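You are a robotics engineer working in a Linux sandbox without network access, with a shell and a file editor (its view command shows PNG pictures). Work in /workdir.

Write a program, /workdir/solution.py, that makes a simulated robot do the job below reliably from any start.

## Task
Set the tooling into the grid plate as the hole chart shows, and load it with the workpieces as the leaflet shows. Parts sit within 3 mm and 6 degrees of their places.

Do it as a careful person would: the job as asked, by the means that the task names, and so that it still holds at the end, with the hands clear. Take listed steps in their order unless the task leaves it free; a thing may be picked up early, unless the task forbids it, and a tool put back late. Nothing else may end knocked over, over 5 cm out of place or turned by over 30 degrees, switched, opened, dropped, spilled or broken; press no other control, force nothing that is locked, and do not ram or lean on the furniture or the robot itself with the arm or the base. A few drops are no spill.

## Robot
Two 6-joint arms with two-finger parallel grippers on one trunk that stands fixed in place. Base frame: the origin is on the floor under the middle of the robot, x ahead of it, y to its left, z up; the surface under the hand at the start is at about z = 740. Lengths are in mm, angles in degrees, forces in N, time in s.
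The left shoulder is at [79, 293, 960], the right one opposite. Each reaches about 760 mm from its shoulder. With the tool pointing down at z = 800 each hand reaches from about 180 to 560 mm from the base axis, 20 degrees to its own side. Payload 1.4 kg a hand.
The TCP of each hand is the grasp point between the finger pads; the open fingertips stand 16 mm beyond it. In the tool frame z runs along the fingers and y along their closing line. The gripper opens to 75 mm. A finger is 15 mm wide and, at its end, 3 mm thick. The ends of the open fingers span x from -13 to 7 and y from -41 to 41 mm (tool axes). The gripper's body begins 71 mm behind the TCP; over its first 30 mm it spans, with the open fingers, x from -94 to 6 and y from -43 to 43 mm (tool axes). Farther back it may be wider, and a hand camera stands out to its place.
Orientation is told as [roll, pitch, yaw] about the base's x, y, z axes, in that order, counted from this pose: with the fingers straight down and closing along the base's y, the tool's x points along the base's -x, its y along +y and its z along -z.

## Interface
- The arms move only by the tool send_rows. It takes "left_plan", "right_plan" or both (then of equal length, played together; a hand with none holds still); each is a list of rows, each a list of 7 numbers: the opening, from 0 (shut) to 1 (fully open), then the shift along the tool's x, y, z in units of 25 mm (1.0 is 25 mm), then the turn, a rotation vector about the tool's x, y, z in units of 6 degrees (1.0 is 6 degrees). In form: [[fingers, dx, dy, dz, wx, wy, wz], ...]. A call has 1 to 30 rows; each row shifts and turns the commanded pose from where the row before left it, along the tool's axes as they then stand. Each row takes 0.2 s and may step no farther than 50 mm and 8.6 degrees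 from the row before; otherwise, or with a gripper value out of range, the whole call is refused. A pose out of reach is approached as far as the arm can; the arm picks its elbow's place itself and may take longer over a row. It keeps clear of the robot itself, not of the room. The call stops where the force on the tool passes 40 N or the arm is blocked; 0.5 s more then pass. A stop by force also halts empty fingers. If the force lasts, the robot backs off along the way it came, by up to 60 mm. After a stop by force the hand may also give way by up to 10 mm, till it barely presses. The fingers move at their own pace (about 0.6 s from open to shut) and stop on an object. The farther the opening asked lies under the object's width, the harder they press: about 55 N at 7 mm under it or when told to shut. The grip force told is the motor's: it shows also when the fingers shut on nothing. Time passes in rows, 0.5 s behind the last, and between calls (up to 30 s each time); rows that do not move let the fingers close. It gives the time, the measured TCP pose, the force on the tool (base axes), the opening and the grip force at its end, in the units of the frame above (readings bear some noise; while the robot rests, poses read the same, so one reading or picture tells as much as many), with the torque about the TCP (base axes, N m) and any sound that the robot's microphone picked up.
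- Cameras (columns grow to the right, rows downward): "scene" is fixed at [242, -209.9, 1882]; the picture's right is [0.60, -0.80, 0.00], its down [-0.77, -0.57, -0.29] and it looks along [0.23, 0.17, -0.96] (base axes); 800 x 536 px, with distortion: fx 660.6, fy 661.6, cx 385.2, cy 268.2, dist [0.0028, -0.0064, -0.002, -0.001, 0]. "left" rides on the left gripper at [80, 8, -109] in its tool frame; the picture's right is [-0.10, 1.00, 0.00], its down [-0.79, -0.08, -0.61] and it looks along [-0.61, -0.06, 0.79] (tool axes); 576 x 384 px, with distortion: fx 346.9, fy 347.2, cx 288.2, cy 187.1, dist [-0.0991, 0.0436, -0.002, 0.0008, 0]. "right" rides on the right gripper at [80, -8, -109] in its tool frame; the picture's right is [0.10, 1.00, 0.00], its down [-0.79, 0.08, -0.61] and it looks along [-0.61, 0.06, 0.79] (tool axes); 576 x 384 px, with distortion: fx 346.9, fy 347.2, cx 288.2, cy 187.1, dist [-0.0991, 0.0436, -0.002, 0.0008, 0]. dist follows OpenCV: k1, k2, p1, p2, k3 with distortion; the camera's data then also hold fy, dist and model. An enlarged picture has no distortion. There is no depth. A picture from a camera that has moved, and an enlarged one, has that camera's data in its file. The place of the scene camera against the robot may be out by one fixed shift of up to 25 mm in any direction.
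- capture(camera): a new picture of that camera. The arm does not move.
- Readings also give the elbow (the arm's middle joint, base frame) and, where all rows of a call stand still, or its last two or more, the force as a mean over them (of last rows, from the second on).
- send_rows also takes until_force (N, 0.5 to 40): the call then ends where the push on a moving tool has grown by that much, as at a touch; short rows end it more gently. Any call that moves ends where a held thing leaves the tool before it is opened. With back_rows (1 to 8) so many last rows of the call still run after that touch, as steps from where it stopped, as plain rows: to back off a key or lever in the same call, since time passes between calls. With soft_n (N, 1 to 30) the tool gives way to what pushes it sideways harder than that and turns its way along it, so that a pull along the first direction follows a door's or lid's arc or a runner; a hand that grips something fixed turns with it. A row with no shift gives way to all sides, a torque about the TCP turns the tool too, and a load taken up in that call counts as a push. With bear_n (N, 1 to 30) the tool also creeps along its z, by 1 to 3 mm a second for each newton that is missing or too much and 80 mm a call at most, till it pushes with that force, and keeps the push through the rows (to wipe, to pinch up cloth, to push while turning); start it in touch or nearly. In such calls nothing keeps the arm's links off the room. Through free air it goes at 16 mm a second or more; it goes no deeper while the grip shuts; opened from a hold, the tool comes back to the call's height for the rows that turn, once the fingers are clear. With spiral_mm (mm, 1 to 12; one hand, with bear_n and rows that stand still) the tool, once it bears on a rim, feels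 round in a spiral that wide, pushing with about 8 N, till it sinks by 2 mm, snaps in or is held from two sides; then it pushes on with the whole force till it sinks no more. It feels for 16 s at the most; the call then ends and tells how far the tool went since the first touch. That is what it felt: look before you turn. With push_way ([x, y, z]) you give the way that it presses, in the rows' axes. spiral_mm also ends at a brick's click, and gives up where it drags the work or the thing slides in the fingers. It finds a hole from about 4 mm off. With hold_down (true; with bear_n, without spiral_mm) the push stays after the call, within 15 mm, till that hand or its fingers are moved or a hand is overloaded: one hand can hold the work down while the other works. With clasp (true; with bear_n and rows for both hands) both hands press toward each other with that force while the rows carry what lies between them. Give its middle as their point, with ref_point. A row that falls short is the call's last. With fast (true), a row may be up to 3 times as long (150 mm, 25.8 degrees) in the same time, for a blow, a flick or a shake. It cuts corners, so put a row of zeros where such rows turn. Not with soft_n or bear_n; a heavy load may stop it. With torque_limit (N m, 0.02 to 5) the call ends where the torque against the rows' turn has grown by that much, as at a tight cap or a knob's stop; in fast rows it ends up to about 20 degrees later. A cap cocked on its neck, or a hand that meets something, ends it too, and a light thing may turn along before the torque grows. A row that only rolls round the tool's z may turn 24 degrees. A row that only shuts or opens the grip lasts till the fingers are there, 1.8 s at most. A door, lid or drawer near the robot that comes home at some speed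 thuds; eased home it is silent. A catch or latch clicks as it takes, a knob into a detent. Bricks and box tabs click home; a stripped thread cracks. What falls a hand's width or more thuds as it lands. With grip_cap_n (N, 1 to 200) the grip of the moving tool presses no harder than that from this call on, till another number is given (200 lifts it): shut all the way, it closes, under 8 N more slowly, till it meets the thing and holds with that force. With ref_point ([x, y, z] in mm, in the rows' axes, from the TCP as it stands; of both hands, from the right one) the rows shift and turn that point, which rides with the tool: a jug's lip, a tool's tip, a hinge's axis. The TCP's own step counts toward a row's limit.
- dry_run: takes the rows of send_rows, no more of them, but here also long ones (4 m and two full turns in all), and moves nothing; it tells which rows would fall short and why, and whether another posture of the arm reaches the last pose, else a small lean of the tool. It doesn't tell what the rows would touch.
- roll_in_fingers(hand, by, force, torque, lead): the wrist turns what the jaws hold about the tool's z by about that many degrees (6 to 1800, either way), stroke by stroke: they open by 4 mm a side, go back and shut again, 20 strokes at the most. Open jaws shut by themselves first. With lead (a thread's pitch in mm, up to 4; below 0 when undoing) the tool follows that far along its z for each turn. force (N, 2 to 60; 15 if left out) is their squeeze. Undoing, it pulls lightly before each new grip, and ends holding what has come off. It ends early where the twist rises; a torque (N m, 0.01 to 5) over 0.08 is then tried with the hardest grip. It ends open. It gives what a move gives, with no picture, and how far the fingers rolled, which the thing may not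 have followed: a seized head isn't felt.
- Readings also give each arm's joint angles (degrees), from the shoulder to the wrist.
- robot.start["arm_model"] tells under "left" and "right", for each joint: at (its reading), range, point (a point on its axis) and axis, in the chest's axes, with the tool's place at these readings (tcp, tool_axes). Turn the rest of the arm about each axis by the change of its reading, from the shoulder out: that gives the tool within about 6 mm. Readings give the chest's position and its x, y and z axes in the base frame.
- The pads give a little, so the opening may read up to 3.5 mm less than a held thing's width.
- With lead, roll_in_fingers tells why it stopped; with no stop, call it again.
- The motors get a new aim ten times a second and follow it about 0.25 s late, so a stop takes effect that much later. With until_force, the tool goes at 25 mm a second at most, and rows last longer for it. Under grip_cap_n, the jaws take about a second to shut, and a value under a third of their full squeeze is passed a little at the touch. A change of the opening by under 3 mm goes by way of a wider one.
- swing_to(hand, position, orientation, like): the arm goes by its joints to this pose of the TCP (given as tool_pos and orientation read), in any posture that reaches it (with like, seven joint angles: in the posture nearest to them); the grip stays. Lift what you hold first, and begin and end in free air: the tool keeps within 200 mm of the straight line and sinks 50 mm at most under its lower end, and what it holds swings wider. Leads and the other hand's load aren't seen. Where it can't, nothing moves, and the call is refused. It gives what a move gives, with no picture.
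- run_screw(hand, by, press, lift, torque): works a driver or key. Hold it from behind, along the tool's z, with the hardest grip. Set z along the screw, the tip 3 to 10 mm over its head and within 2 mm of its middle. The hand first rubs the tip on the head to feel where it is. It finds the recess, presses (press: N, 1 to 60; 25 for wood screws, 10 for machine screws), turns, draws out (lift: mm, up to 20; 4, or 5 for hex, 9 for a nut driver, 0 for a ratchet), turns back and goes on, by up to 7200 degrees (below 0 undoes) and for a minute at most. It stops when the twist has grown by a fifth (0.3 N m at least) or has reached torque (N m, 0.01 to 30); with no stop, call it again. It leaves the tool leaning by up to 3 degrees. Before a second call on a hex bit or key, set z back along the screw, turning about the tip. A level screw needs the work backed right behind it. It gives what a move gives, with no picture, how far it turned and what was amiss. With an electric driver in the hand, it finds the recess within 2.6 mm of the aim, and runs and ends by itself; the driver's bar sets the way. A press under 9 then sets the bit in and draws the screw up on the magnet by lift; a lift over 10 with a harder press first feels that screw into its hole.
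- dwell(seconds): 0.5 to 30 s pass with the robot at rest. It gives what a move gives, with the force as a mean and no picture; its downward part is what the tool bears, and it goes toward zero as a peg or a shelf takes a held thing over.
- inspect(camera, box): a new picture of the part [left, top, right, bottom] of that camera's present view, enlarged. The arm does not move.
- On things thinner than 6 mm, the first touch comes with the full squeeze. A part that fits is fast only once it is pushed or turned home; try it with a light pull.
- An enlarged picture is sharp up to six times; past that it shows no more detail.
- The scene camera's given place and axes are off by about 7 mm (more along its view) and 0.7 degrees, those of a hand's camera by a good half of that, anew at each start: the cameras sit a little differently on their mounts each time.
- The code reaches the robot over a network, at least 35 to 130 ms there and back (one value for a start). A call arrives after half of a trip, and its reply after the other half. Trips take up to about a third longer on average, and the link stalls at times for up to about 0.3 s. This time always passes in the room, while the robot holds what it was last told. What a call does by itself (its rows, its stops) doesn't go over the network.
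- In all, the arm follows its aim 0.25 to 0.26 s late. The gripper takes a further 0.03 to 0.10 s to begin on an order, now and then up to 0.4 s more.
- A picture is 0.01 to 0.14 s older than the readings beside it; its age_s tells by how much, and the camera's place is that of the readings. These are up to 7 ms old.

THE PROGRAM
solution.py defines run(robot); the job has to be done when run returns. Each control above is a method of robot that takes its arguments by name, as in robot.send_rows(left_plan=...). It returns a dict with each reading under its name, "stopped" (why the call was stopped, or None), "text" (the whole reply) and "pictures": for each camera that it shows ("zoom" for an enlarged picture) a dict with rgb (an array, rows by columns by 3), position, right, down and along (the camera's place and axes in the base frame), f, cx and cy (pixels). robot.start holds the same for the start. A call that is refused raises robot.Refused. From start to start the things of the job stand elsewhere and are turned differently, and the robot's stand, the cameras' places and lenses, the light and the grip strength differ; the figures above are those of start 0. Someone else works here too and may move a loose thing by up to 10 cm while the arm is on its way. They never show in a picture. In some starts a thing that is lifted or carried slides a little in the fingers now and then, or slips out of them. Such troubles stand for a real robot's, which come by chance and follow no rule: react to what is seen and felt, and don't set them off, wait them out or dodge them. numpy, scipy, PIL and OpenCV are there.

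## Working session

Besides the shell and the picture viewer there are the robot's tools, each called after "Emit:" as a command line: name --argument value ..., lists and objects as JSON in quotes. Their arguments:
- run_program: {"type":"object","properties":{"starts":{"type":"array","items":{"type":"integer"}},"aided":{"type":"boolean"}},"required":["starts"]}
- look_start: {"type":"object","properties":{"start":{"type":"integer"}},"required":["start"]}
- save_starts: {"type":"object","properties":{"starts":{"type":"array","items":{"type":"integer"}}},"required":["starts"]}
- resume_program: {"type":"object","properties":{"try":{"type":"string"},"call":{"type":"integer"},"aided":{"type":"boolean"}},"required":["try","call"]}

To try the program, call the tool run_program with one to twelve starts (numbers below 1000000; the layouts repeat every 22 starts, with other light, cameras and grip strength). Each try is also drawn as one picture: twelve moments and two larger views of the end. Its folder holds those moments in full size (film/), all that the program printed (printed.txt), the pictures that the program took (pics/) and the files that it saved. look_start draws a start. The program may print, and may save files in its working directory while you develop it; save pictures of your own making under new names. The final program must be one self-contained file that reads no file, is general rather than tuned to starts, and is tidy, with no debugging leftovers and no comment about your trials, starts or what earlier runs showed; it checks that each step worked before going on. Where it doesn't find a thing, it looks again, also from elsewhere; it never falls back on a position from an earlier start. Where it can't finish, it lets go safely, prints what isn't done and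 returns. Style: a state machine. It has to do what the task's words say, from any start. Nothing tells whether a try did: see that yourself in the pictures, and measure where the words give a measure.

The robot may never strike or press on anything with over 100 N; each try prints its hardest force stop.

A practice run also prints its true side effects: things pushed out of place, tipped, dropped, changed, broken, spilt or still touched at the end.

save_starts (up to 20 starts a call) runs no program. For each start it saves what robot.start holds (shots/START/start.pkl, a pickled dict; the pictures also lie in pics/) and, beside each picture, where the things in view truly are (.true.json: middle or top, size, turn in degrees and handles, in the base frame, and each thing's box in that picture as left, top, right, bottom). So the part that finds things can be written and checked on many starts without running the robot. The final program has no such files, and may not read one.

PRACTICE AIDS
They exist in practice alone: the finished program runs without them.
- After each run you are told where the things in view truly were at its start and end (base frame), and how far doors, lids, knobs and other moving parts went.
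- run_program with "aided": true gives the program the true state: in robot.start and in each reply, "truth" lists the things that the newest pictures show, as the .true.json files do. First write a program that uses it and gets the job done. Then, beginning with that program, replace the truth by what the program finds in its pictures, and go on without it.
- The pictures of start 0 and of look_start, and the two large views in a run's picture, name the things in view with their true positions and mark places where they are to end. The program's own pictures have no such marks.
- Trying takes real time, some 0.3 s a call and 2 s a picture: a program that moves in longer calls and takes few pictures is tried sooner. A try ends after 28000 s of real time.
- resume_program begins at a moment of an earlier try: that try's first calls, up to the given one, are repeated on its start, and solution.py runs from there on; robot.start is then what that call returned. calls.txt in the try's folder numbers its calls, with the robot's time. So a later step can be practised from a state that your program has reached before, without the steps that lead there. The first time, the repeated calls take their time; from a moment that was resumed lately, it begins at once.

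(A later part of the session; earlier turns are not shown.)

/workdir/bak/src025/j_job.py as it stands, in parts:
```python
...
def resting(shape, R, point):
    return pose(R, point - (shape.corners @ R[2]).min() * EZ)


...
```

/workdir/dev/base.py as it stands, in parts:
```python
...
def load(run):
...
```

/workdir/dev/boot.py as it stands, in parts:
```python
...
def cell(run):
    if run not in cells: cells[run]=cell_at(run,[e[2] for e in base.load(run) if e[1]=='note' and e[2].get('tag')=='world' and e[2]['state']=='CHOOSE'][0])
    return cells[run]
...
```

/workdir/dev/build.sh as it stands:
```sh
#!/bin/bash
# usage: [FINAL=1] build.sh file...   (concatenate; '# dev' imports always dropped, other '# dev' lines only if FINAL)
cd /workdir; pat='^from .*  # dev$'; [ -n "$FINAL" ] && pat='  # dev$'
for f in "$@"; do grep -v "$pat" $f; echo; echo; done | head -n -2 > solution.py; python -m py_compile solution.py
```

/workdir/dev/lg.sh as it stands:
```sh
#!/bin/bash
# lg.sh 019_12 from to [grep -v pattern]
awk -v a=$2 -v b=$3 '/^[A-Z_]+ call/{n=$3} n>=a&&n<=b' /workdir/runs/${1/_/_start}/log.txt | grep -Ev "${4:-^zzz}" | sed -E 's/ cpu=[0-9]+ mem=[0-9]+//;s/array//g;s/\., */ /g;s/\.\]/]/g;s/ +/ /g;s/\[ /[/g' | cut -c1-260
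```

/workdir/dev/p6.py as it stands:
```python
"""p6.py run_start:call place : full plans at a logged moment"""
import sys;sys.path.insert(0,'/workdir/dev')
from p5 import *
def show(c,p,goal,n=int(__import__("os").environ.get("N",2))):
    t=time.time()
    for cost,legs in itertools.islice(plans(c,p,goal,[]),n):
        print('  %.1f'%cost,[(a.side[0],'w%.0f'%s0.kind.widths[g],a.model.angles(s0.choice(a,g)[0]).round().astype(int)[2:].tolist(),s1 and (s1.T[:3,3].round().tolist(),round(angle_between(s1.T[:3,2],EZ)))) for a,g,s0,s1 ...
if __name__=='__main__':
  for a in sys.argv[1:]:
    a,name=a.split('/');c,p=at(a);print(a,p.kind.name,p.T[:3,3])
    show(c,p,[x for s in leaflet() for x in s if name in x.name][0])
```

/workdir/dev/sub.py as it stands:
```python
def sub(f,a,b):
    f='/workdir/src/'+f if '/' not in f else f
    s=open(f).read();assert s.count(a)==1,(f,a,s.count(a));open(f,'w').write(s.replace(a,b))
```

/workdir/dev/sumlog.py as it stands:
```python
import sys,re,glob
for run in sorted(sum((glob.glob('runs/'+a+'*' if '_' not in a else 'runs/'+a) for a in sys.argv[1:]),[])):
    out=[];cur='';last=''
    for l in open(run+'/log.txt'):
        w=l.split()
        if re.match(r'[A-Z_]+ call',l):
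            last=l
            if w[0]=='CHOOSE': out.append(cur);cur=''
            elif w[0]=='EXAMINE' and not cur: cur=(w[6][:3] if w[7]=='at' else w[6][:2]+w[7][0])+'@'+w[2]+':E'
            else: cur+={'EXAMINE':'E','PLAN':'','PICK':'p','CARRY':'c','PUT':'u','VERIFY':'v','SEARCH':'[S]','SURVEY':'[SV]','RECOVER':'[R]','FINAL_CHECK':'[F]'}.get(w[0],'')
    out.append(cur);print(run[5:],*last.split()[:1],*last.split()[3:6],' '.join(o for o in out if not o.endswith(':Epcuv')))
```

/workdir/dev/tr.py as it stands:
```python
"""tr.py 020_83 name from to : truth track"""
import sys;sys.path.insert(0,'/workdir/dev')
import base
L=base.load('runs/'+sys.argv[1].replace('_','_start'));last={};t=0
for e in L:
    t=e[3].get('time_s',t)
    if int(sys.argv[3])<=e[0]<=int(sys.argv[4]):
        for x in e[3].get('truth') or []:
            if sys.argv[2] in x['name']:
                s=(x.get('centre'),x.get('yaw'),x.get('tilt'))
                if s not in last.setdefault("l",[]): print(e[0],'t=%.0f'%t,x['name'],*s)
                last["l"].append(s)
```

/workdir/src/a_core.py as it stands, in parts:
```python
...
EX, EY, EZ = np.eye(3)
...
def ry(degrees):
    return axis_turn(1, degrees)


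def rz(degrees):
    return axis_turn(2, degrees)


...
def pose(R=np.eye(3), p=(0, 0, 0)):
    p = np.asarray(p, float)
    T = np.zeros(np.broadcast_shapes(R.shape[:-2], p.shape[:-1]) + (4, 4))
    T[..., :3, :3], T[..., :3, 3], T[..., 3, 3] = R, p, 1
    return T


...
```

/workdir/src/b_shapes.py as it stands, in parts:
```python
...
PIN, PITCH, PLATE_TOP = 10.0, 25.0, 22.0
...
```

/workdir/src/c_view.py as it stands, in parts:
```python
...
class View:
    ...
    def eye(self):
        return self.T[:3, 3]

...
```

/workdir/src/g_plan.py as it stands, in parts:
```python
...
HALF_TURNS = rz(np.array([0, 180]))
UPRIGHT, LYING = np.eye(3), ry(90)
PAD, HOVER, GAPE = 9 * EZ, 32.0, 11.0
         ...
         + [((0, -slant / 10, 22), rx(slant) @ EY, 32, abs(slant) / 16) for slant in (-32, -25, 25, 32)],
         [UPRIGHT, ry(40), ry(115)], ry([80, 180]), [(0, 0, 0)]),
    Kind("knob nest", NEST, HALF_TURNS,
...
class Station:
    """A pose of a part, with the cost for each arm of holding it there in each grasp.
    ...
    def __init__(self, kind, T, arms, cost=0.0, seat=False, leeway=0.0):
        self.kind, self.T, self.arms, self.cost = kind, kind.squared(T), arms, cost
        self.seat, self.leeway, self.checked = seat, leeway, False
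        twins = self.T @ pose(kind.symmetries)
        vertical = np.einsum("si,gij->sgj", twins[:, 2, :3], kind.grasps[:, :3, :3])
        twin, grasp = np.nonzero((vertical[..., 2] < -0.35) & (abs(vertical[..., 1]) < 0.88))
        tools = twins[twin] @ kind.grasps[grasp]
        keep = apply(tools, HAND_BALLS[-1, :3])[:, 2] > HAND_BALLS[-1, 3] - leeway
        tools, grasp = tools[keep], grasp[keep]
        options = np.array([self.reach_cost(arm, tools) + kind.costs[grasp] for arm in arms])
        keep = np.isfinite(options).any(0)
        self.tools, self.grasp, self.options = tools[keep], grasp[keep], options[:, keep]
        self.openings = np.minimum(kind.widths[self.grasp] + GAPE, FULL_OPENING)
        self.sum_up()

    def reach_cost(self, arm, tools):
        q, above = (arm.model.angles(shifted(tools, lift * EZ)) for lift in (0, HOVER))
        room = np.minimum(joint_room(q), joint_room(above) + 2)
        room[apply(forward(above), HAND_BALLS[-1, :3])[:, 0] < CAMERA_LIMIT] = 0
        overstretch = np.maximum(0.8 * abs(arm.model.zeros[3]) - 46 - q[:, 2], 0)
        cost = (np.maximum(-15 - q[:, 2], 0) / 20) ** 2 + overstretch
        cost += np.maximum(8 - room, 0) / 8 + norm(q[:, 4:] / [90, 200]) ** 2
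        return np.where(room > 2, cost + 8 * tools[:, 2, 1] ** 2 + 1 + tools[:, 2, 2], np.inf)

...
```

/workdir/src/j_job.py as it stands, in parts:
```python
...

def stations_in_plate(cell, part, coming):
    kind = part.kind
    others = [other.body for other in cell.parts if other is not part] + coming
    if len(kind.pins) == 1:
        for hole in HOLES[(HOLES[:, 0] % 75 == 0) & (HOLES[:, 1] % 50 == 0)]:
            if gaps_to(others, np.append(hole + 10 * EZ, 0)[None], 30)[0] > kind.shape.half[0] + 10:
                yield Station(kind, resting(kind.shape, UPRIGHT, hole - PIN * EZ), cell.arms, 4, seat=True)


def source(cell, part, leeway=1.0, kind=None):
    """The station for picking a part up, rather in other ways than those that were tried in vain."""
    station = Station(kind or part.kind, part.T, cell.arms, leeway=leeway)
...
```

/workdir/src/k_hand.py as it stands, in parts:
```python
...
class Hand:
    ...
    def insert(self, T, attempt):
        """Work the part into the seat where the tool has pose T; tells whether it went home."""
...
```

```bash
cd /workdir; python dev/sumlog.py 031; python dev/tr.py 031_270 mandrel 0 1200 | tail -30 | cut -c1-200
```

```text
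031_start262 FINISH t=1052 cpu=95 mem=354 [SV] sha@149:EpcuE [F]
031_start263 FINISH t=1181 cpu=153 mem=878 [SV] man@371:EpE[S] man@414:EpcuEpcuv ork@714:EpcuvE [F]
031_start264 FINISH t=1210 cpu=109 mem=349 [SV] knn@160:EpcuE veb@216:EpcuEpcuv knn@456:Epcucuv [F]
031_start265 FINISH t=1319 cpu=162 mem=542 [SV] veb@156:Epc[R][S] [SV] veb@343:EpcuEpE[S] stu@529:EpcuEpcuvE [F]
031_start266 FINISH t=1137 cpu=93 mem=322 [SV] veb@194:EpcuEpcuv brr@570:EpE[S] [F]
031_start267 FINISH t=1145 cpu=128 mem=658 [SV] veb@180:EpcucuEpcuv man@400:EpcuEpcuv blk@664:EpcuvE [F]
031_start268 FINISH t=1030 cpu=94 mem=357 [SV] brr@568:EpcuvE [F]
031_start269 FINISH t=1013 cpu=80 mem=357 [SV] [F]
031_start270 FINISH t=1574 cpu=206 mem=674 [SV] veb@189:EpcuEpcuv man@397:EpcuE[S] [SV] [SV] [SV] [SV] blk@1042:EpcuvE [F]
422 t=676 ring mandrel [336.0, 369.0, 755.0] 85.0 39
423 t=678 ring mandrel [328.0, 365.0, 755.0] 85.0 39
425 t=681 ring mandrel [314.0, 360.0, 755.0] 85.0 39
426 t=681 ring mandrel [314.0, 359.0, 755.0] 85.0 39
427 t=686 ring mandrel [292.0, 350.0, 755.0] 85.0 39
429 t=686 ring mandrel [291.0, 350.0, 755.0] 85.0 39
430 t=688 ring mandrel [285.0, 348.0, 755.0] 85.0 39
431 t=688 ring mandrel [285.0, 347.0, 755.0] 85.0 39
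432 t=688 ring mandrel [284.0, 347.0, 755.0] 85.0 39
433 t=690 ring mandrel [276.0, 344.0, 755.0] 85.0 39
436 t=693 ring mandrel [265.0, 339.0, 755.0] 85.0 39
439 t=696 ring mandrel [254.0, 335.0, 755.0] 85.0 39
442 t=698 ring mandrel [244.0, 331.0, 755.0] 85.0 39
444 t=698 ring mandrel [244.0, 330.0, 755.0] 85.0 39
445 t=700 ring mandrel [237.0, 328.0, 755.0] 85.0 39
446 t=700 ring mandrel [236.0, 327.0, 755.0] 85.0 39
448 t=702 ring mandrel [229.0, 324.0, 755.0] 85.0 39
450 t=702 ring mandrel [228.0, 324.0, 755.0] 85.0 39
451 t=707 ring mandrel [209.0, 316.0, 755.0] 85.0 39
452 t=707 ring mandrel [208.0, 316.0, 755.0] 85.0 39
453 t=710 ring mandrel [196.0, 310.0, 755.0] 85.0 39
454 t=710 ring mandrel [195.0, 310.0, 755.0] 85.0 39
455 t=716 ring mandrel [171.0, 300.0, 755.0] 85.0 39
456 t=722 ring mandrel [145.0, 290.0, 755.0] 85.0 39
457 t=722 ring mandrel [145.0, 289.0, 755.0] 85.0 39
458 t=722 ring mandrel [144.0, 289.0, 755.0] 85.0 39
459 t=725 ring mandrel [138.0, 287.0, 755.0] 85.0 40
1006 t=1377 ring mandrel [580.0, -30.0, 769.0] -18.0 1
1007 t=1380 ring mandrel [579.0, -31.0, 771.0] -19.0 7
1008 t=1382 ring mandrel [579.0, -31.0, 771.0] -19.0 8
```

```bash
cd /workdir && python dev/tr.py 031_270 mandrel 0 424 | awk '{print}' | grep -v "769.0\|771.0" | awk 'NR%3==1' | cut -c1-200 | head -40; dev/lg.sh 031_270 370 470 "glide\|settle\|align" | cut -c1-260 | head -70
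```

```text
0 t=0 ring mandrel [671.0, 375.0, 757.0] 13.0 0
372 t=573 ring mandrel [672.0, 374.0, 791.0] 13.0 0
377 t=582 ring mandrel [582.0, -29.0, 785.0] -18.0 9
389 t=589 ring mandrel [581.0, -31.0, 785.0] -19.0 9
411 t=656 ring mandrel [644.0, 434.0, 756.0] 79.0 46
415 t=664 ring mandrel [350.0, 374.0, 808.0] 85.0 41
421 t=674 ring mandrel [345.0, 373.0, 755.0] 85.0 39
CARRY call 372 t=573 mandrel at J6
 hold 0.77 (first 0.74) [1.36 -0.39 -0.14 0.4 -0.44 -0.3 ] opening 28.2
 target [50. -100. 29] True 0.5
PUT call 375 t=579 mandrel at J6
 hold 0.73 (first 0.72) [-0.07 -0.01 0.12 -1.15 0.01 -0.9 ] opening 28.2
 approach cost -1.8 way 1, reverse -1.0
 settle [0.17 -2.74 1.73] load 0.6 -0.3
 sight 0.84 [-0.25 0.14 -0.89] 1 q3 -7
 align -2.11
 sight 0.85 [0.06 0.9 -0.86] 1 q3 -7
 align -2.02
 sight 0.86 [0.49 1.24 -0.65] 1 q3 -7
 align -1.33
 sight 0.85 [0.48 1.08 -0.54] 1 q3 -7
 align 1.26
 sight 0.85 [0.12 0.79 -0.81] 1 q3 -7
 align 1.19
 sight 0.86 [0.02 0.92 -0.95] 1 q3 -7
 align 1.15
 glide [-0.92 -0.61 -1.64] [0.03 -0.07 -0.29] [-4.7 1.5 2.2]
 glide [0.19 -0.53 -4.74] [-0.19 -0.49 -0.32] [6.9 -4.8 -0.7]
 glide [-2.51 -1.03 -8.11] [0.21 -0.26 -0.99] [2.3 -0.4 1. ]
 glide [-1.57 -1.89 -1.57] [0.31 0.13 -1.25] [1.9 -1.3 4.6]
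 INSERT mandrel 0 rise -1.6 [-33. 60. -18. -87. 2. -1] True
 glide [-2.08 0.19 -5.2 ] [0.36 0.53 0.03] [0.1 -1.5 -1.1]
VERIFY call 396 t=603 mandrel at J6
 shown mandrel at J6 0.74 [0.32 -0.39 0.26 -0.06 -0.19 0.62]
CHOOSE call 397 t=603 mandrel at J6
EXAMINE call 397 t=603 mandrel at F5
 measure mandrel 0.81/0.62 [114.21 364.05 16.3 ] [-0.04 0.61 0.48] tilt 46 2
PLAN call 401 t=613 mandrel at F5
 plan 15.4 [('left', ([-180 305 15]), ([12 62 -22 -78 2 -1]), ([9 20 72 -136 11 7])), ('left', ([25 -25 29]), ([15 41 12 -44 0 5]), ([-27 56 -19 -68 -1 -5]))] [inf 15.37]
PICK call 401 t=613 mandrel at F5
 settle [2.3 -0.36 1.37] load 0.0 +0.3
 sight 0.81 [-0.27 0.95 -0.6 ] 1 q3 -23
 align -1.80
 sight 0.78 [-0.39 1.28 -0.95] 1 q3 -23
 align -0.68
 glide [0.78 1.09 1.46] [-0.02 -0.2 0.09] [1.7 0.8 2.5]
 glide [0.66 1.06 1.3 ] [-0.02 -0.19 0.09] [1.2 0.9 0. ]
 opening 28.2 of 30
 glide [-0.56 -1.34 1.73] [0.04 -0.15 -0.13] [-0.4 -0.7 -1.7]
CARRY call 412 t=659 mandrel at F5
 hold 0.79 (first 0.78) [0.64 -0.37 0.28 -0.73 -0.03 0.37] opening 28.2
 target [-180. 305. 15] False 0.5
PUT call 415 t=664 mandrel at F5
 hold 0.78 (first 0.78) [-0.06 -0. 0.11 -0. -0.09 0.02] opening 28.2
 settle [0.58 -0.73 -0.32] load 0.6 -0.1
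 glide [1.11 0.77 1.14] [0.03 -0.19 0.19] [1.2 -0.3 1.2]
 glide [-0.89 -0.47 -0.49] [-0.02 0.15 -0.03] [0.4 -1. 0.5]
 glide [-0.75 -0.47 -1.83] [-0.07 0.38 0. ] [-0.1 -0.3 -1.9]
EXAMINE call 422 t=676 mandrel at F5
 measure mandrel 0.15/0.17 [-185.5 305.99 17.55] [-5.5 0.99 2.48] tilt 130 2
SEARCH call 426 t=681 mandrel at F5
 found mandrel [-286. 259. 15] 0.35
 measure mandrel 0.11/0.10 [-301.26 267.17 16.49] [-15.31 8.22 1.87] tilt 18 2
CHOOSE call 454 t=710 mandrel at F5
SURVEY call 454 t=710 mandrel at F5
 found mandrel [62. 77. 39] 0.32
 measure mandrel 0.22/0.23 [61.68 74.63 40.2 ] [-0.66 -2.16 1.52] tilt 137 2
```

```bash
cd /workdir && cat dev/tr.py; cat dev/rec.py | head -60; cat dev/me.py | head -30
```

```text
"""tr.py 020_83 name from to : truth track"""
import sys;sys.path.insert(0,'/workdir/dev')
import base
L=base.load('runs/'+sys.argv[1].replace('_','_start'));last={};t=0
for e in L:
    t=e[3].get('time_s',t)
    if int(sys.argv[3])<=e[0]<=int(sys.argv[4]):
        for x in e[3].get('truth') or []:
            if sys.argv[2] in x['name']:
                s=(x.get('centre'),x.get('yaw'),x.get('tilt'))
                if s not in last.setdefault("l",[]): print(e[0],'t=%.0f'%t,x['name'],*s)
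                last["l"].append(s)
import sys,pickle,time,traceback
np.set_printoptions(precision=2,suppress=True,linewidth=200)
class Rec:
    def __init__(s,robot):
        global REC;REC=s;s.tag='';s.txt=open('log.txt','w')
        s.r=robot;s.start=robot.start;s.Refused=robot.Refused;s.f=open('log.pkl','wb');s.n=0;s.truth=robot.start.get('truth');s.t=0;s.put('start',{},robot.start)
    def put(s,name,kw,r,dt=0):
        s.truth=r.get('truth',s.truth);s.t=r.get('time_s',s.t);s.last=r
        r=dict(r);r['pictures']={c:{k:v for k,v in p.items() if k!='rgb'} for c,p in r.get('pictures',{}).items()}
        pickle.dump((s.n,name,kw,r,dt),s.f);s.f.flush();s.n+=1
    def note(s,**kw):
        pickle.dump((s.n-1,'note',kw,{},0),s.f);s.f.flush()
    def say(s,*a):
        print(*a,file=s.txt,flush=True)
    def state(s,job,st):
        import resource
        s.tag=st.name;s.say('%s call %d t=%.0f cpu=%.0f mem=%d'%(st.name,s.n-1,s.t,time.process_time(),resource.getrusage(0).ru_maxrss/1024),job.place.name if job.place else '')
        c=job.cell
        if st.name in('CHOOSE','PLAN','SEARCH','SURVEY'):
            s.note(tag='world',state=st.name,m={a.side:dict(a.model.__dict__) for a in c.arms},fx={n:T for n,(_,T) in c.fixtures.items()},parts=[(p.kind.name,p.T,p.failures) for p in c.parts],greys=c.greys,tints=c.tints,mat=c.mat,
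              filled=[c.parts.index(p.part) if p.part else None for p in job.places],place=job.places.index(job.place) if job.place else None,part=c.parts.index(job.part) if job.part in c.parts else None,
              arms={a.side:(a.aim,a.grip,a.load,a.q,a.slack) for a in c.arms},scene=c.rig.scene_camera)
    def __getattr__(s,name):
        def f(**kw):
            t=time.time();r=getattr(s.r,name)(**kw);s.put(name,kw,r,time.time()-t);return r
        return f
"""measurement errors against truth"""
import sys;sys.path.insert(0,'/workdir/dev')
from v import *
np.set_printoptions(precision=1,suppress=True,linewidth=200)
def frame(run,L):
    """base -> W, from the placed parts"""
    w=[e[2] for e in L if e[1]=='note' and e[2].get('tag')=='world'][-1];F=cell_at(run,w).trunk@pose(p=-740*EZ)
    tr={(t['name'],tuple(t['centre'])) for e in L[-40:] if e[1]!='note' for t in e[3].get('truth') or []}
    pl=[p for s in leaflet() for p in s]
    for lim in(25,12,3):
        pr=[]
        for n,c in tr:
            if 'stud' in n and lim>5: continue
            x=apply(F,np.array(c));o=[p.T[:3,3] for p in pl if n.endswith(p.kind.name.split()[-1]) and(n.split()[-1] not in('knob',) or n.split()[0]==p.kind.name.split()[0])]
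            o=min(o,key=lambda o:norm(o-x))
            if norm(o-x)<lim: pr.append((x,o))
        A,B=map(np.array,zip(*pr));a,b=A-A.mean(0),B-B.mean(0)
        R=rz(np.degrees(np.cross(a,b)[:,2].sum()/(a[:,:2]**2).sum()));F=pose(R,(B.mean(0)-R@A.mean(0))*[1,1,0])@F
    return F
if __name__=='__main__':
  out=[]
  for run in sorted(glob.glob('runs/0%s*'%sys.argv[1])):
    L=base.load(run);tr=[]
    try: F=frame(run,L)
    except Exception as x: print(run,x);continue
    for e in L:
        if e[1]!='note':
            tr=e[3].get('truth') or tr
            if e[1]=='inspect': side=e[2]['camera']
        elif e[2].get('tag')=='world': w=e[2]
```

```bash
cd /workdir; cat > dev/creep.py <<'E'
import sys,glob;sys.path.insert(0,'/workdir/dev')
import base,numpy as np
for run in sorted(glob.glob('runs/0[123]*')):
    if run<'runs/018': continue
    try: L=base.load(run)
    except Exception as x: continue
    t=0;tr={}
    for e in L:
        t=e[3].get('time_s',t)
        for x in e[3].get('truth') or []:
            if any(n in x['name'] for n in sys.argv[1].split(',')) and x.get('tilt') and 20<x['tilt']<160 and x['centre'][2]<757:
                tr.setdefault((x['name'][:12],round(x['yaw']/6),round(x['tilt']/6)),[]).append((t,*x['centre'],x['yaw'],x['tilt']))
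    for k,v in tr.items():
        v=np.array(v);dt=v[-1,0]-v[0,0]
        if dt>6 and (v[0,0]>0 or len(sys.argv)>2):
            d=v[-1,1:3]-v[0,1:3];print(run[5:],k[0],'t=%.0f'%v[0,0],v[0,1:],'dt %.0f'%dt,'v %.2f dir %.0f'%(np.hypot(*d)/dt,np.degrees(np.arctan2(d[1],d[0]))))
E
python dev/creep.py mandrel
```

```text
020_start69 ring mandrel t=700 [274.   8. 755.  28.  42.] dt 32 v 0.18 dir -149
020_start72 ring mandrel t=650 [329. 162. 755.  42.  42.] dt 24 v 0.06 dir 135
020_start74 ring mandrel t=749 [ 438. -116.  756.  154.  115.] dt 162 v 0.01 dir 0
020_start74 ring mandrel t=824 [374.   2. 755.  19.  42.] dt 30 v 0.03 dir 180
020_start74 ring mandrel t=924 [ 276. -302.  755. -178.   42.] dt 26 v 0.16 dir 166
020_start75 ring mandrel t=844 [373.  26. 756. -81.  42.] dt 33 v 0.04 dir 135
020_start83 ring mandrel t=593 [370.   4. 755.  -8.  39.] dt 341 v 0.75 dir 136
020_start83 ring mandrel t=655 [186. 180. 755.  -5.  40.] dt 280 v 0.01 dir 135
020_start83 ring mandrel t=680 [375.   7. 755. 170.  42.] dt 31 v 0.07 dir -153
021_start102 ring mandrel t=536 [721. -73. 755. 163.  40.] dt 64 v 0.00 dir 0
025_start133 ring mandrel t=313 [651. -42. 755.  38.  90.] dt 492 v 0.01 dir 180
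025_start133 ring mandrel t=824 [ 273.    7.  755. -133.  114.] dt 47 v 0.03 dir 45
025_start133 ring mandrel t=884 [ 369. -200.  755.  -20.   40.] dt 23 v 0.04 dir 180
025_start138 ring mandrel t=556 [692.  93. 755.  37.  39.] dt 125 v 1.20 dir -99
025_start138 ring mandrel t=590 [667. -54. 755.  38.  40.] dt 91 v 0.00 dir 0
025_start138 ring mandrel t=772 [355. 375. 756.  85.  40.] dt 24 v 0.04 dir -90
026_start159 ring mandrel t=571 [ 312.  308.  755. -165.   90.] dt 66 v 0.02 dir 45
027_start149 ring mandrel t=555 [669. 342. 755.   2.  39.] dt 53 v 4.45 dir 67
027_start149 ring mandrel t=610 [761. 562. 755.   2.  40.] dt 1257 v 0.00 dir 0
028_start160 ring mandrel t=714 [331. 159. 755.  18.  40.] dt 25 v 0.06 dir 45
029_start218 ring mandrel t=841 [ 334.  577.  755. -136.   90.] dt 46 v 0.03 dir -135
029_start222 ring mandrel t=893 [ 383. -120.  756.  -76.  115.] dt 153 v 0.01 dir 117
029_start222 ring mandrel t=1059 [ 251. -105.  755.   30.   40.] dt 25 v 0.00 dir 0
029_start229 ring mandrel t=808 [ 377.   26.  756. -105.   40.] dt 32 v 0.07 dir 117
030_start256 ring mandrel t=623 [715. -70. 755.  96.  40.] dt 6 v 0.16 dir -90
030_start256 ring mandrel t=630 [709. -76. 755. 128.  40.] dt 88 v 0.00 dir 0
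031_start263 ring mandrel t=570 [197. 253. 755. 124.  90.] dt 94 v 0.01 dir 135
031_start263 ring mandrel t=678 [252. 319. 755.  11.  90.] dt 24 v 0.04 dir 180
031_start270 ring mandrel t=671 [351. 375. 756.  85.  40.] dt 910 v 0.25 dir -158
031_start270 ring mandrel t=674 [345. 373. 755.  85.  39.] dt 49 v 4.46 dir -157
```

```bash
cd /workdir && sed -n 1,30p src/a_core.py; sed -n 88,122p src/b_shapes.py; sed -n 135,160p src/b_shapes.py; cat dev/p5.py | head -30
```

```text
"""Set the tooling into the grid plate and load it with the workpieces.

All geometry is kept in the plate's frame: the origin is on the table under the
middle of the plate, x runs along the rising row numbers, y toward column A and
z up.  Lengths are in mm and angles in degrees.  The plate's holes calibrate the
arms and cameras; parts are found by fitting their outlines to several pictures.
"""
import collections
import copy
import enum
import itertools

import cv2
import numpy as np
from scipy.spatial import ConvexHull, cKDTree
from scipy.spatial.transform import Rotation

cv2.setNumThreads(1)

# ---------------------------------------------------------------- rigid motions

EX, EY, EZ = np.eye(3)


def unit(v):
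    v = np.asarray(v, float)
    return v / np.maximum(np.linalg.norm(v, axis=-1, keepdims=True), 1e-12)


def norm(v):
        at_point = self.heights(points) + 0.08
        slope = self.heights(eye) + 0.08 - at_point
        share = -at_point / np.where(abs(slope) < 1e-6, 1e-6, slope)
        enter = np.maximum.reduceat(np.where(slope < 0, share, -9), self.firsts, -1)
        leave = np.minimum.reduceat(np.where(slope < 0, 1, share), self.firsts, -1)
        return ((enter < leave) & (leave > 0)).any(-1), (enter < leave).any(-1)

    def outline(self, eye, most=150, wanted=True):
        """Edge points seen from eye, their outward directions across the line of sight,
        and which of them part the shape's own colour from the background."""
        sight = eye - self.edges[:, :3]
        first, second = (np.einsum("ij,ij->i", self.edges[:, k:k + 3], sight) > 0 for k in (6, 9))
        chosen = np.flatnonzero(wanted & ((first != second) | (self.sharp & first)))
        chosen = chosen[np.linspace(0, len(chosen) - 1, min(most, len(chosen))).astype(int)]
        edges = self.edges[chosen]
        outward = unit(np.cross(edges[:, 3:6], sight[chosen]))
        outward *= np.where(np.sum(outward * (edges[:, 6:9] + edges[:, 9:12]), 1) < 0, -1, 1)[:, None]
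        hidden, backed = self.crossings(edges[:, :3], eye)
        return edges[~hidden, :3], outward[~hidden], (~backed & (edges[:, 12] > 0))[~hidden]


PIN, PITCH, PLATE_TOP = 10.0, 25.0, 22.0
HOLES = np.array([[(row - 3) * PITCH, (4 - column) * PITCH, PLATE_TOP]
                  for row in range(7) for column in range(9)])


def pin(x=0.0, y=0.0):
    return "steel", turned((2.8, 0), (4, 1.5), (4, PIN), at=(x, y))


def vee_half(side):
    return "black", np.array([[side * x, y, z] for y in (-10, 10)
                              for x, z in ((0, PIN), (33, PIN), (33, 36), (14, 36), (0, 22))], float)


KNOBS = {colour: Shape([(colour, turned((11.8, 0), (11.8, 7.5))),
                        (colour, turned((12, 8.8), (12, 17.9), (10.2, 20)))])
         for colour in ("green", "blue", "orange")}
PLATE = Shape([("plate", slab(195, 245, 4, PLATE_TOP, 5))], [(4.3, PLATE_TOP, at) for at in HOLES[:, :2]], spacing=20)
TOOL_TRAY = Shape([("white", slab(200, 230, 0, 17, 6))], spacing=10)
WORK_TRAY = Shape([("white", slab(200, 230, 0, 12, 6))]
                  + [("black", slab(34, 5, 12, 20, at=(0, y))) for y in (-68, -18)], spacing=10)
CARD = Shape([("white", slab(4, 428, 0, 305) @ ry(25).T)], spacing=12)
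PLATFORM = Shape([("black", slab(280, 860, 85, 160))], spacing=60)


def finger_section(z, back, inner, outer):
    return [[x, y, z] for x in (back, 6.8) for y in (inner, outer)]


def finger(side):
    sections = np.array([finger_section(16, -5, 0, 2.8), finger_section(-11, -29.5, 0.3, 7.5),
                         finger_section(-30, -48, 1, 15), finger_section(-54, -94, 1.5, 25)], float)
    return Shape([("black", sections[k:k + 2].reshape(-1, 3) * [1, side, 1]) for k in range(3)], spacing=3)


FINGERS = {side: finger(side) for side in (-1, 1)}


def fingers_at(tool, opening):
    return [(shape, tool @ pose(p=shape.middle + side * opening / 2 * EY)) for side, shape in FINGERS.items()]
"""p5.py run:call ... : plans at a logged PLAN moment, draws best makeshift pinch"""
import sys;sys.path.insert(0,'/workdir/dev')
from v import *
np.set_printoptions(precision=1,suppress=True,linewidth=200)
def at(a):
    r,n=a.split(':');run='runs/'+r.replace('_','_start')
    w=[e[2] for e in base.load(run) if e[1]=='note' and e[2].get('tag')=='world' and e[0]==int(n)][-1]
    c=cell_at(run,w);return c,c.parts[w['part']]
if __name__=='__main__':
  ims=[]
  for a in sys.argv[1:]:
    c,p=at(a);print(a,p.kind.name,p.T[:3,3])
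    for f in(source,lambda c,p:source(c,p,3.5),makeshift_source):
        t=time.time();S=f(c,p)
        if not np.isfinite(S.costs).any(): print('  none');continue
        i,g=np.unravel_index(S.costs.argmin(),S.costs.shape);T,op=S.choice(c.arms[i],g);q=c.arms[i].model.angles(T)
        print('  %.1f hold %.1f reach %.1f'%(S.costs.min(),S.kind.costs[g],S.reach_cost(c.arms[i],T[None])[0]),c.arms[i].side,q.round(),'phi %.0f w %.0f'%(np.degrees(np.arcsin(T[2,1])),op-GAPE),'%.1fs'%(time.time()-t))
    for u,w in((T[:3,1],T[:3,2]),(T[:3,0],T[:3,2]),(T[:3,1],T[:3,0]),(unit(T[:3,2]*[1,1,0]),-EZ)):
        im=np.full((200,260,3),255,np.uint8);o=apply(T,9*EZ)
        for B,col in(([p.body],(0,0,255)),(fingers_at(T,op),(255,0,0)),(list(c.fixtures.values())[:2]*int(w[2]==-1),(0,150,0))):
            for P in pieces_of(*B): cv2.polylines(im,[cv2.convexHull((np.column_stack([(P-o)@u,(P-o)@w])*2.6+[150,110]).astype(np.int32))],True,col,1,cv2.LINE_AA)
        ims.append(im)
  mont(ims,4)
```

```bash
cd /workdir && python - <<'E'
import sys;sys.path.insert(0,'dev')
from sub import sub
sub('j_job.py','''def stations_in_plate(cell, part, coming):
    kind = part.kind
''','''def stations_in_plate(cell, part, coming):
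    """A part with one pin may stop in a free hole; a tipped mandrel's pin lies in it, lest it creep off."""
    kind = part.kind
''')
sub('j_job.py','''hole - PIN * EZ), cell.arms, 4, seat=True)
''','''hole - PIN * EZ), cell.arms, 4, seat=True)
                for R in rz(np.arange(0, 360, 22.5)) @ TIPPED if kind.name == "mandrel" else ():
                    T = resting(kind.shape, R, hole - R @ (kind.pins[0] + 3 * EX) * [1, 1, 0])
                    yield Station(kind, T, cell.arms, 5)
''')
sub('g_plan.py','UPRIGHT, LYING = np.eye(3), ry(90)','UPRIGHT, TIPPED, LYING = np.eye(3), ry(40), ry(90)')
sub('g_plan.py','[UPRIGHT, ry(40), ry(115)]','[UPRIGHT, TIPPED, ry(115)]')
sub('g_plan.py','''        tools, grasp = tools[keep], grasp[keep]
''','''        tools, twin, grasp = tools[keep], twin[keep], grasp[keep]
''')
sub('g_plan.py','''        self.tools, self.grasp, self.options = tools[keep], grasp[keep], options[:, keep]
''','''        self.twin, self.grasp, self.options = twin[keep], grasp[keep], options[:, keep]
''')
sub('g_plan.py','''    def reach_cost(self, arm, tools):''','''    @functools.cached_property
    def tools(self):
        return self.T @ pose(self.kind.symmetries[self.twin]) @ self.kind.grasps[self.grasp]

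    def reach_cost(self, arm, tools):''')
sub('a_core.py','import enum\n','import enum\nimport functools\n')
E
for r in 025_133 025_138 029_222 029_229 020_75 020_69 020_83 028_160; do grep -a "^PLAN.*mandrel" runs/${r/_/_start}/log.txt | awk -v r=$r '{printf "%s:%s/%s ", r,$3,$NF}'; done; echo; python dev/p6.py 031_270:401/F5
```

```text
025_133:376/J6 025_133:432/F5 025_133:440/F5 025_133:464/F5 025_133:486/F5 025_138:363/J6 025_138:413/J6 025_138:446/F5 025_138:470/F5 029_222:530/J6 029_222:568/J6 029_222:611/F5 029_222:635/F5 029_229:381/J6 029_229:409/F5 029_229:485/F5 020_75:406/J6 020_75:434/F5 020_75:457/F5 020_69:412/J6 020_69:445/F5 020_69:468/F5 020_83:368/J6 020_83:423/J6 020_83:447/J6 020_83:666/F5 028_160:374/J6 028_160:402/F5 028_160:424/F5 
031_270:401 mandrel [114.2 364.   15.7]
  inf [] 0s
  10.6 [('l', 'w30', [-22, -78, 2, -1], ([-67.0, 47.0, 37.0], 40)), ('l', 'w30', [-18, -40, 1, 0], ([25.0, -25.0, 29.0], 0))] 49s
```

```bash
cd /workdir && (timeout 560 /usr/bin/time -f %MkB python dev/p6.py 025_133:440/F5 025_133:464/F5 029_222:568/J6 029_222:611/F5 029_229:409/F5 > /tmp/a.txt 2>&1 &  timeout 560 /usr/bin/time -f %MkB python dev/p6.py 025_138:446/F5 020_75:434/F5 020_69:445/F5 020_83:368/J6 028_160:402/F5 > /tmp/b.txt 2>&1; wait); cat /tmp/a.txt /tmp/b.txt | cut -c1-260
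```

```text
timeout: failed to run command ‘/usr/bin/time’: No such file or directory
timeout: failed to run command ‘/usr/bin/time’: No such file or directory
```

```bash
cd /workdir && echo "  print(__import__('resource').getrusage(0).ru_maxrss//1024,'MB')" >> dev/p6.py; (timeout 560 python dev/p6.py 025_133:440/F5 025_133:464/F5 029_222:568/J6 029_222:611/F5 029_229:409/F5 > /tmp/a.txt 2>&1 &  timeout 560 python dev/p6.py 025_138:446/F5 020_75:434/F5 020_69:445/F5 020_83:368/J6 028_160:402/F5 > /tmp/b.txt 2>&1; wait); cat /tmp/a.txt /tmp/b.txt | cut -c1-260
```

```text
025_133:440 mandrel [119.2  86.9  15.1]
  inf [] 1s
  21.6 [('r', 'w32', [-44, -71, 20, -44], ([-69.0, -106.0, 37.0], 40)), ('r', 'w30', [-17, -30, 10, -47], ([25.0, -25.0, 29.0], 0))] 79s
025_133:464 mandrel [-257.   136.8   15.6]
  inf [] 1s
  7.7 [('l', 'w30', [-12, -29, -12, 30], ([-69.0, -56.0, 37.0], 40)), ('r', 'w30', [-14, -34, 9, -55], ([25.0, -25.0, 29.0], 0))] 56s
029_222:568 mandrel [114.2  39.7  17. ]
  3.2 [('r', 'w30', [-30, -67, -2, -4], ([50.0, -100.0, 29.0], 0))] 1s
  3.2 [('r', 'w30', [-30, -67, -2, -4], ([50.0, -100.0, 29.0], 0))] 52s
029_222:611 mandrel [-147.3  109.6   15.5]
  inf [] 1s
  7.6 [('r', 'w30', [59, -133, 4, 2], ([-78.0, -108.0, 37.0], 40)), ('r', 'w30', [10, -50, 23, 75], ([25.0, -25.0, 29.0], 0))] 62s
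029_229:409 mandrel [ 96.  468.6  17. ]
  8.6 [('l', 'w20', [-13, -101, -1, 0], ([25.0, -25.0, 29.0], 0))] 1s
  8.6 [('l', 'w20', [-13, -101, -1, 0], ([25.0, -25.0, 29.0], 0))] 51s
542 MB
025_138:446 mandrel [113.9 365.   15.7]
  inf [] 0s
  10.3 [('l', 'w30', [-22, -78, 3, 0], ([-67.0, 47.0, 37.0], 40)), ('l', 'w30', [-19, -39, 1, 0], ([25.0, -25.0, 29.0], 0))] 57s
020_75:434 mandrel [ 96.5 468.3  18.1]
  7.9 [('l', 'w20', [-13, -100, -4, -2], ([25.0, -25.0, 29.0], 0))] 0s
  7.9 [('l', 'w20', [-13, -100, -4, -2], ([25.0, -25.0, 29.0], 0))] 65s
020_69:445 mandrel [ 57.4 462.   18. ]
  inf [] 0s
  8.7 [('l', 'w30', [0, -100, 1, 1], ([-75.0, 50.0, 29.0], 0)), ('r', 'w30', [12, -82, -5, -1], ([25.0, -25.0, 29.0], 0))] 52s
020_83:368 mandrel [ 87.6 422.   17. ]
  inf [] 0s
  8.9 [('l', 'w30', [-19, -86, 0, -6], ([-75.0, 0.0, 29.0], 0)), ('r', 'w30', [16, -96, 3, 4], ([50.0, -100.0, 29.0], 0))] 57s
028_160:402 mandrel [114.2 364.4  15.6]
  inf [] 0s
  10.8 [('l', 'w30', [-22, -78, 3, 0], ([-67.0, 47.0, 37.0], 40)), ('l', 'w30', [-19, -39, 1, 0], ([25.0, -25.0, 29.0], 0))] 56s
470 MB
```

```bash
cd /workdir && dev/build.sh src/*.py dev/rec.py && cp -r src bak/src032
```

```text
(no output)
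```

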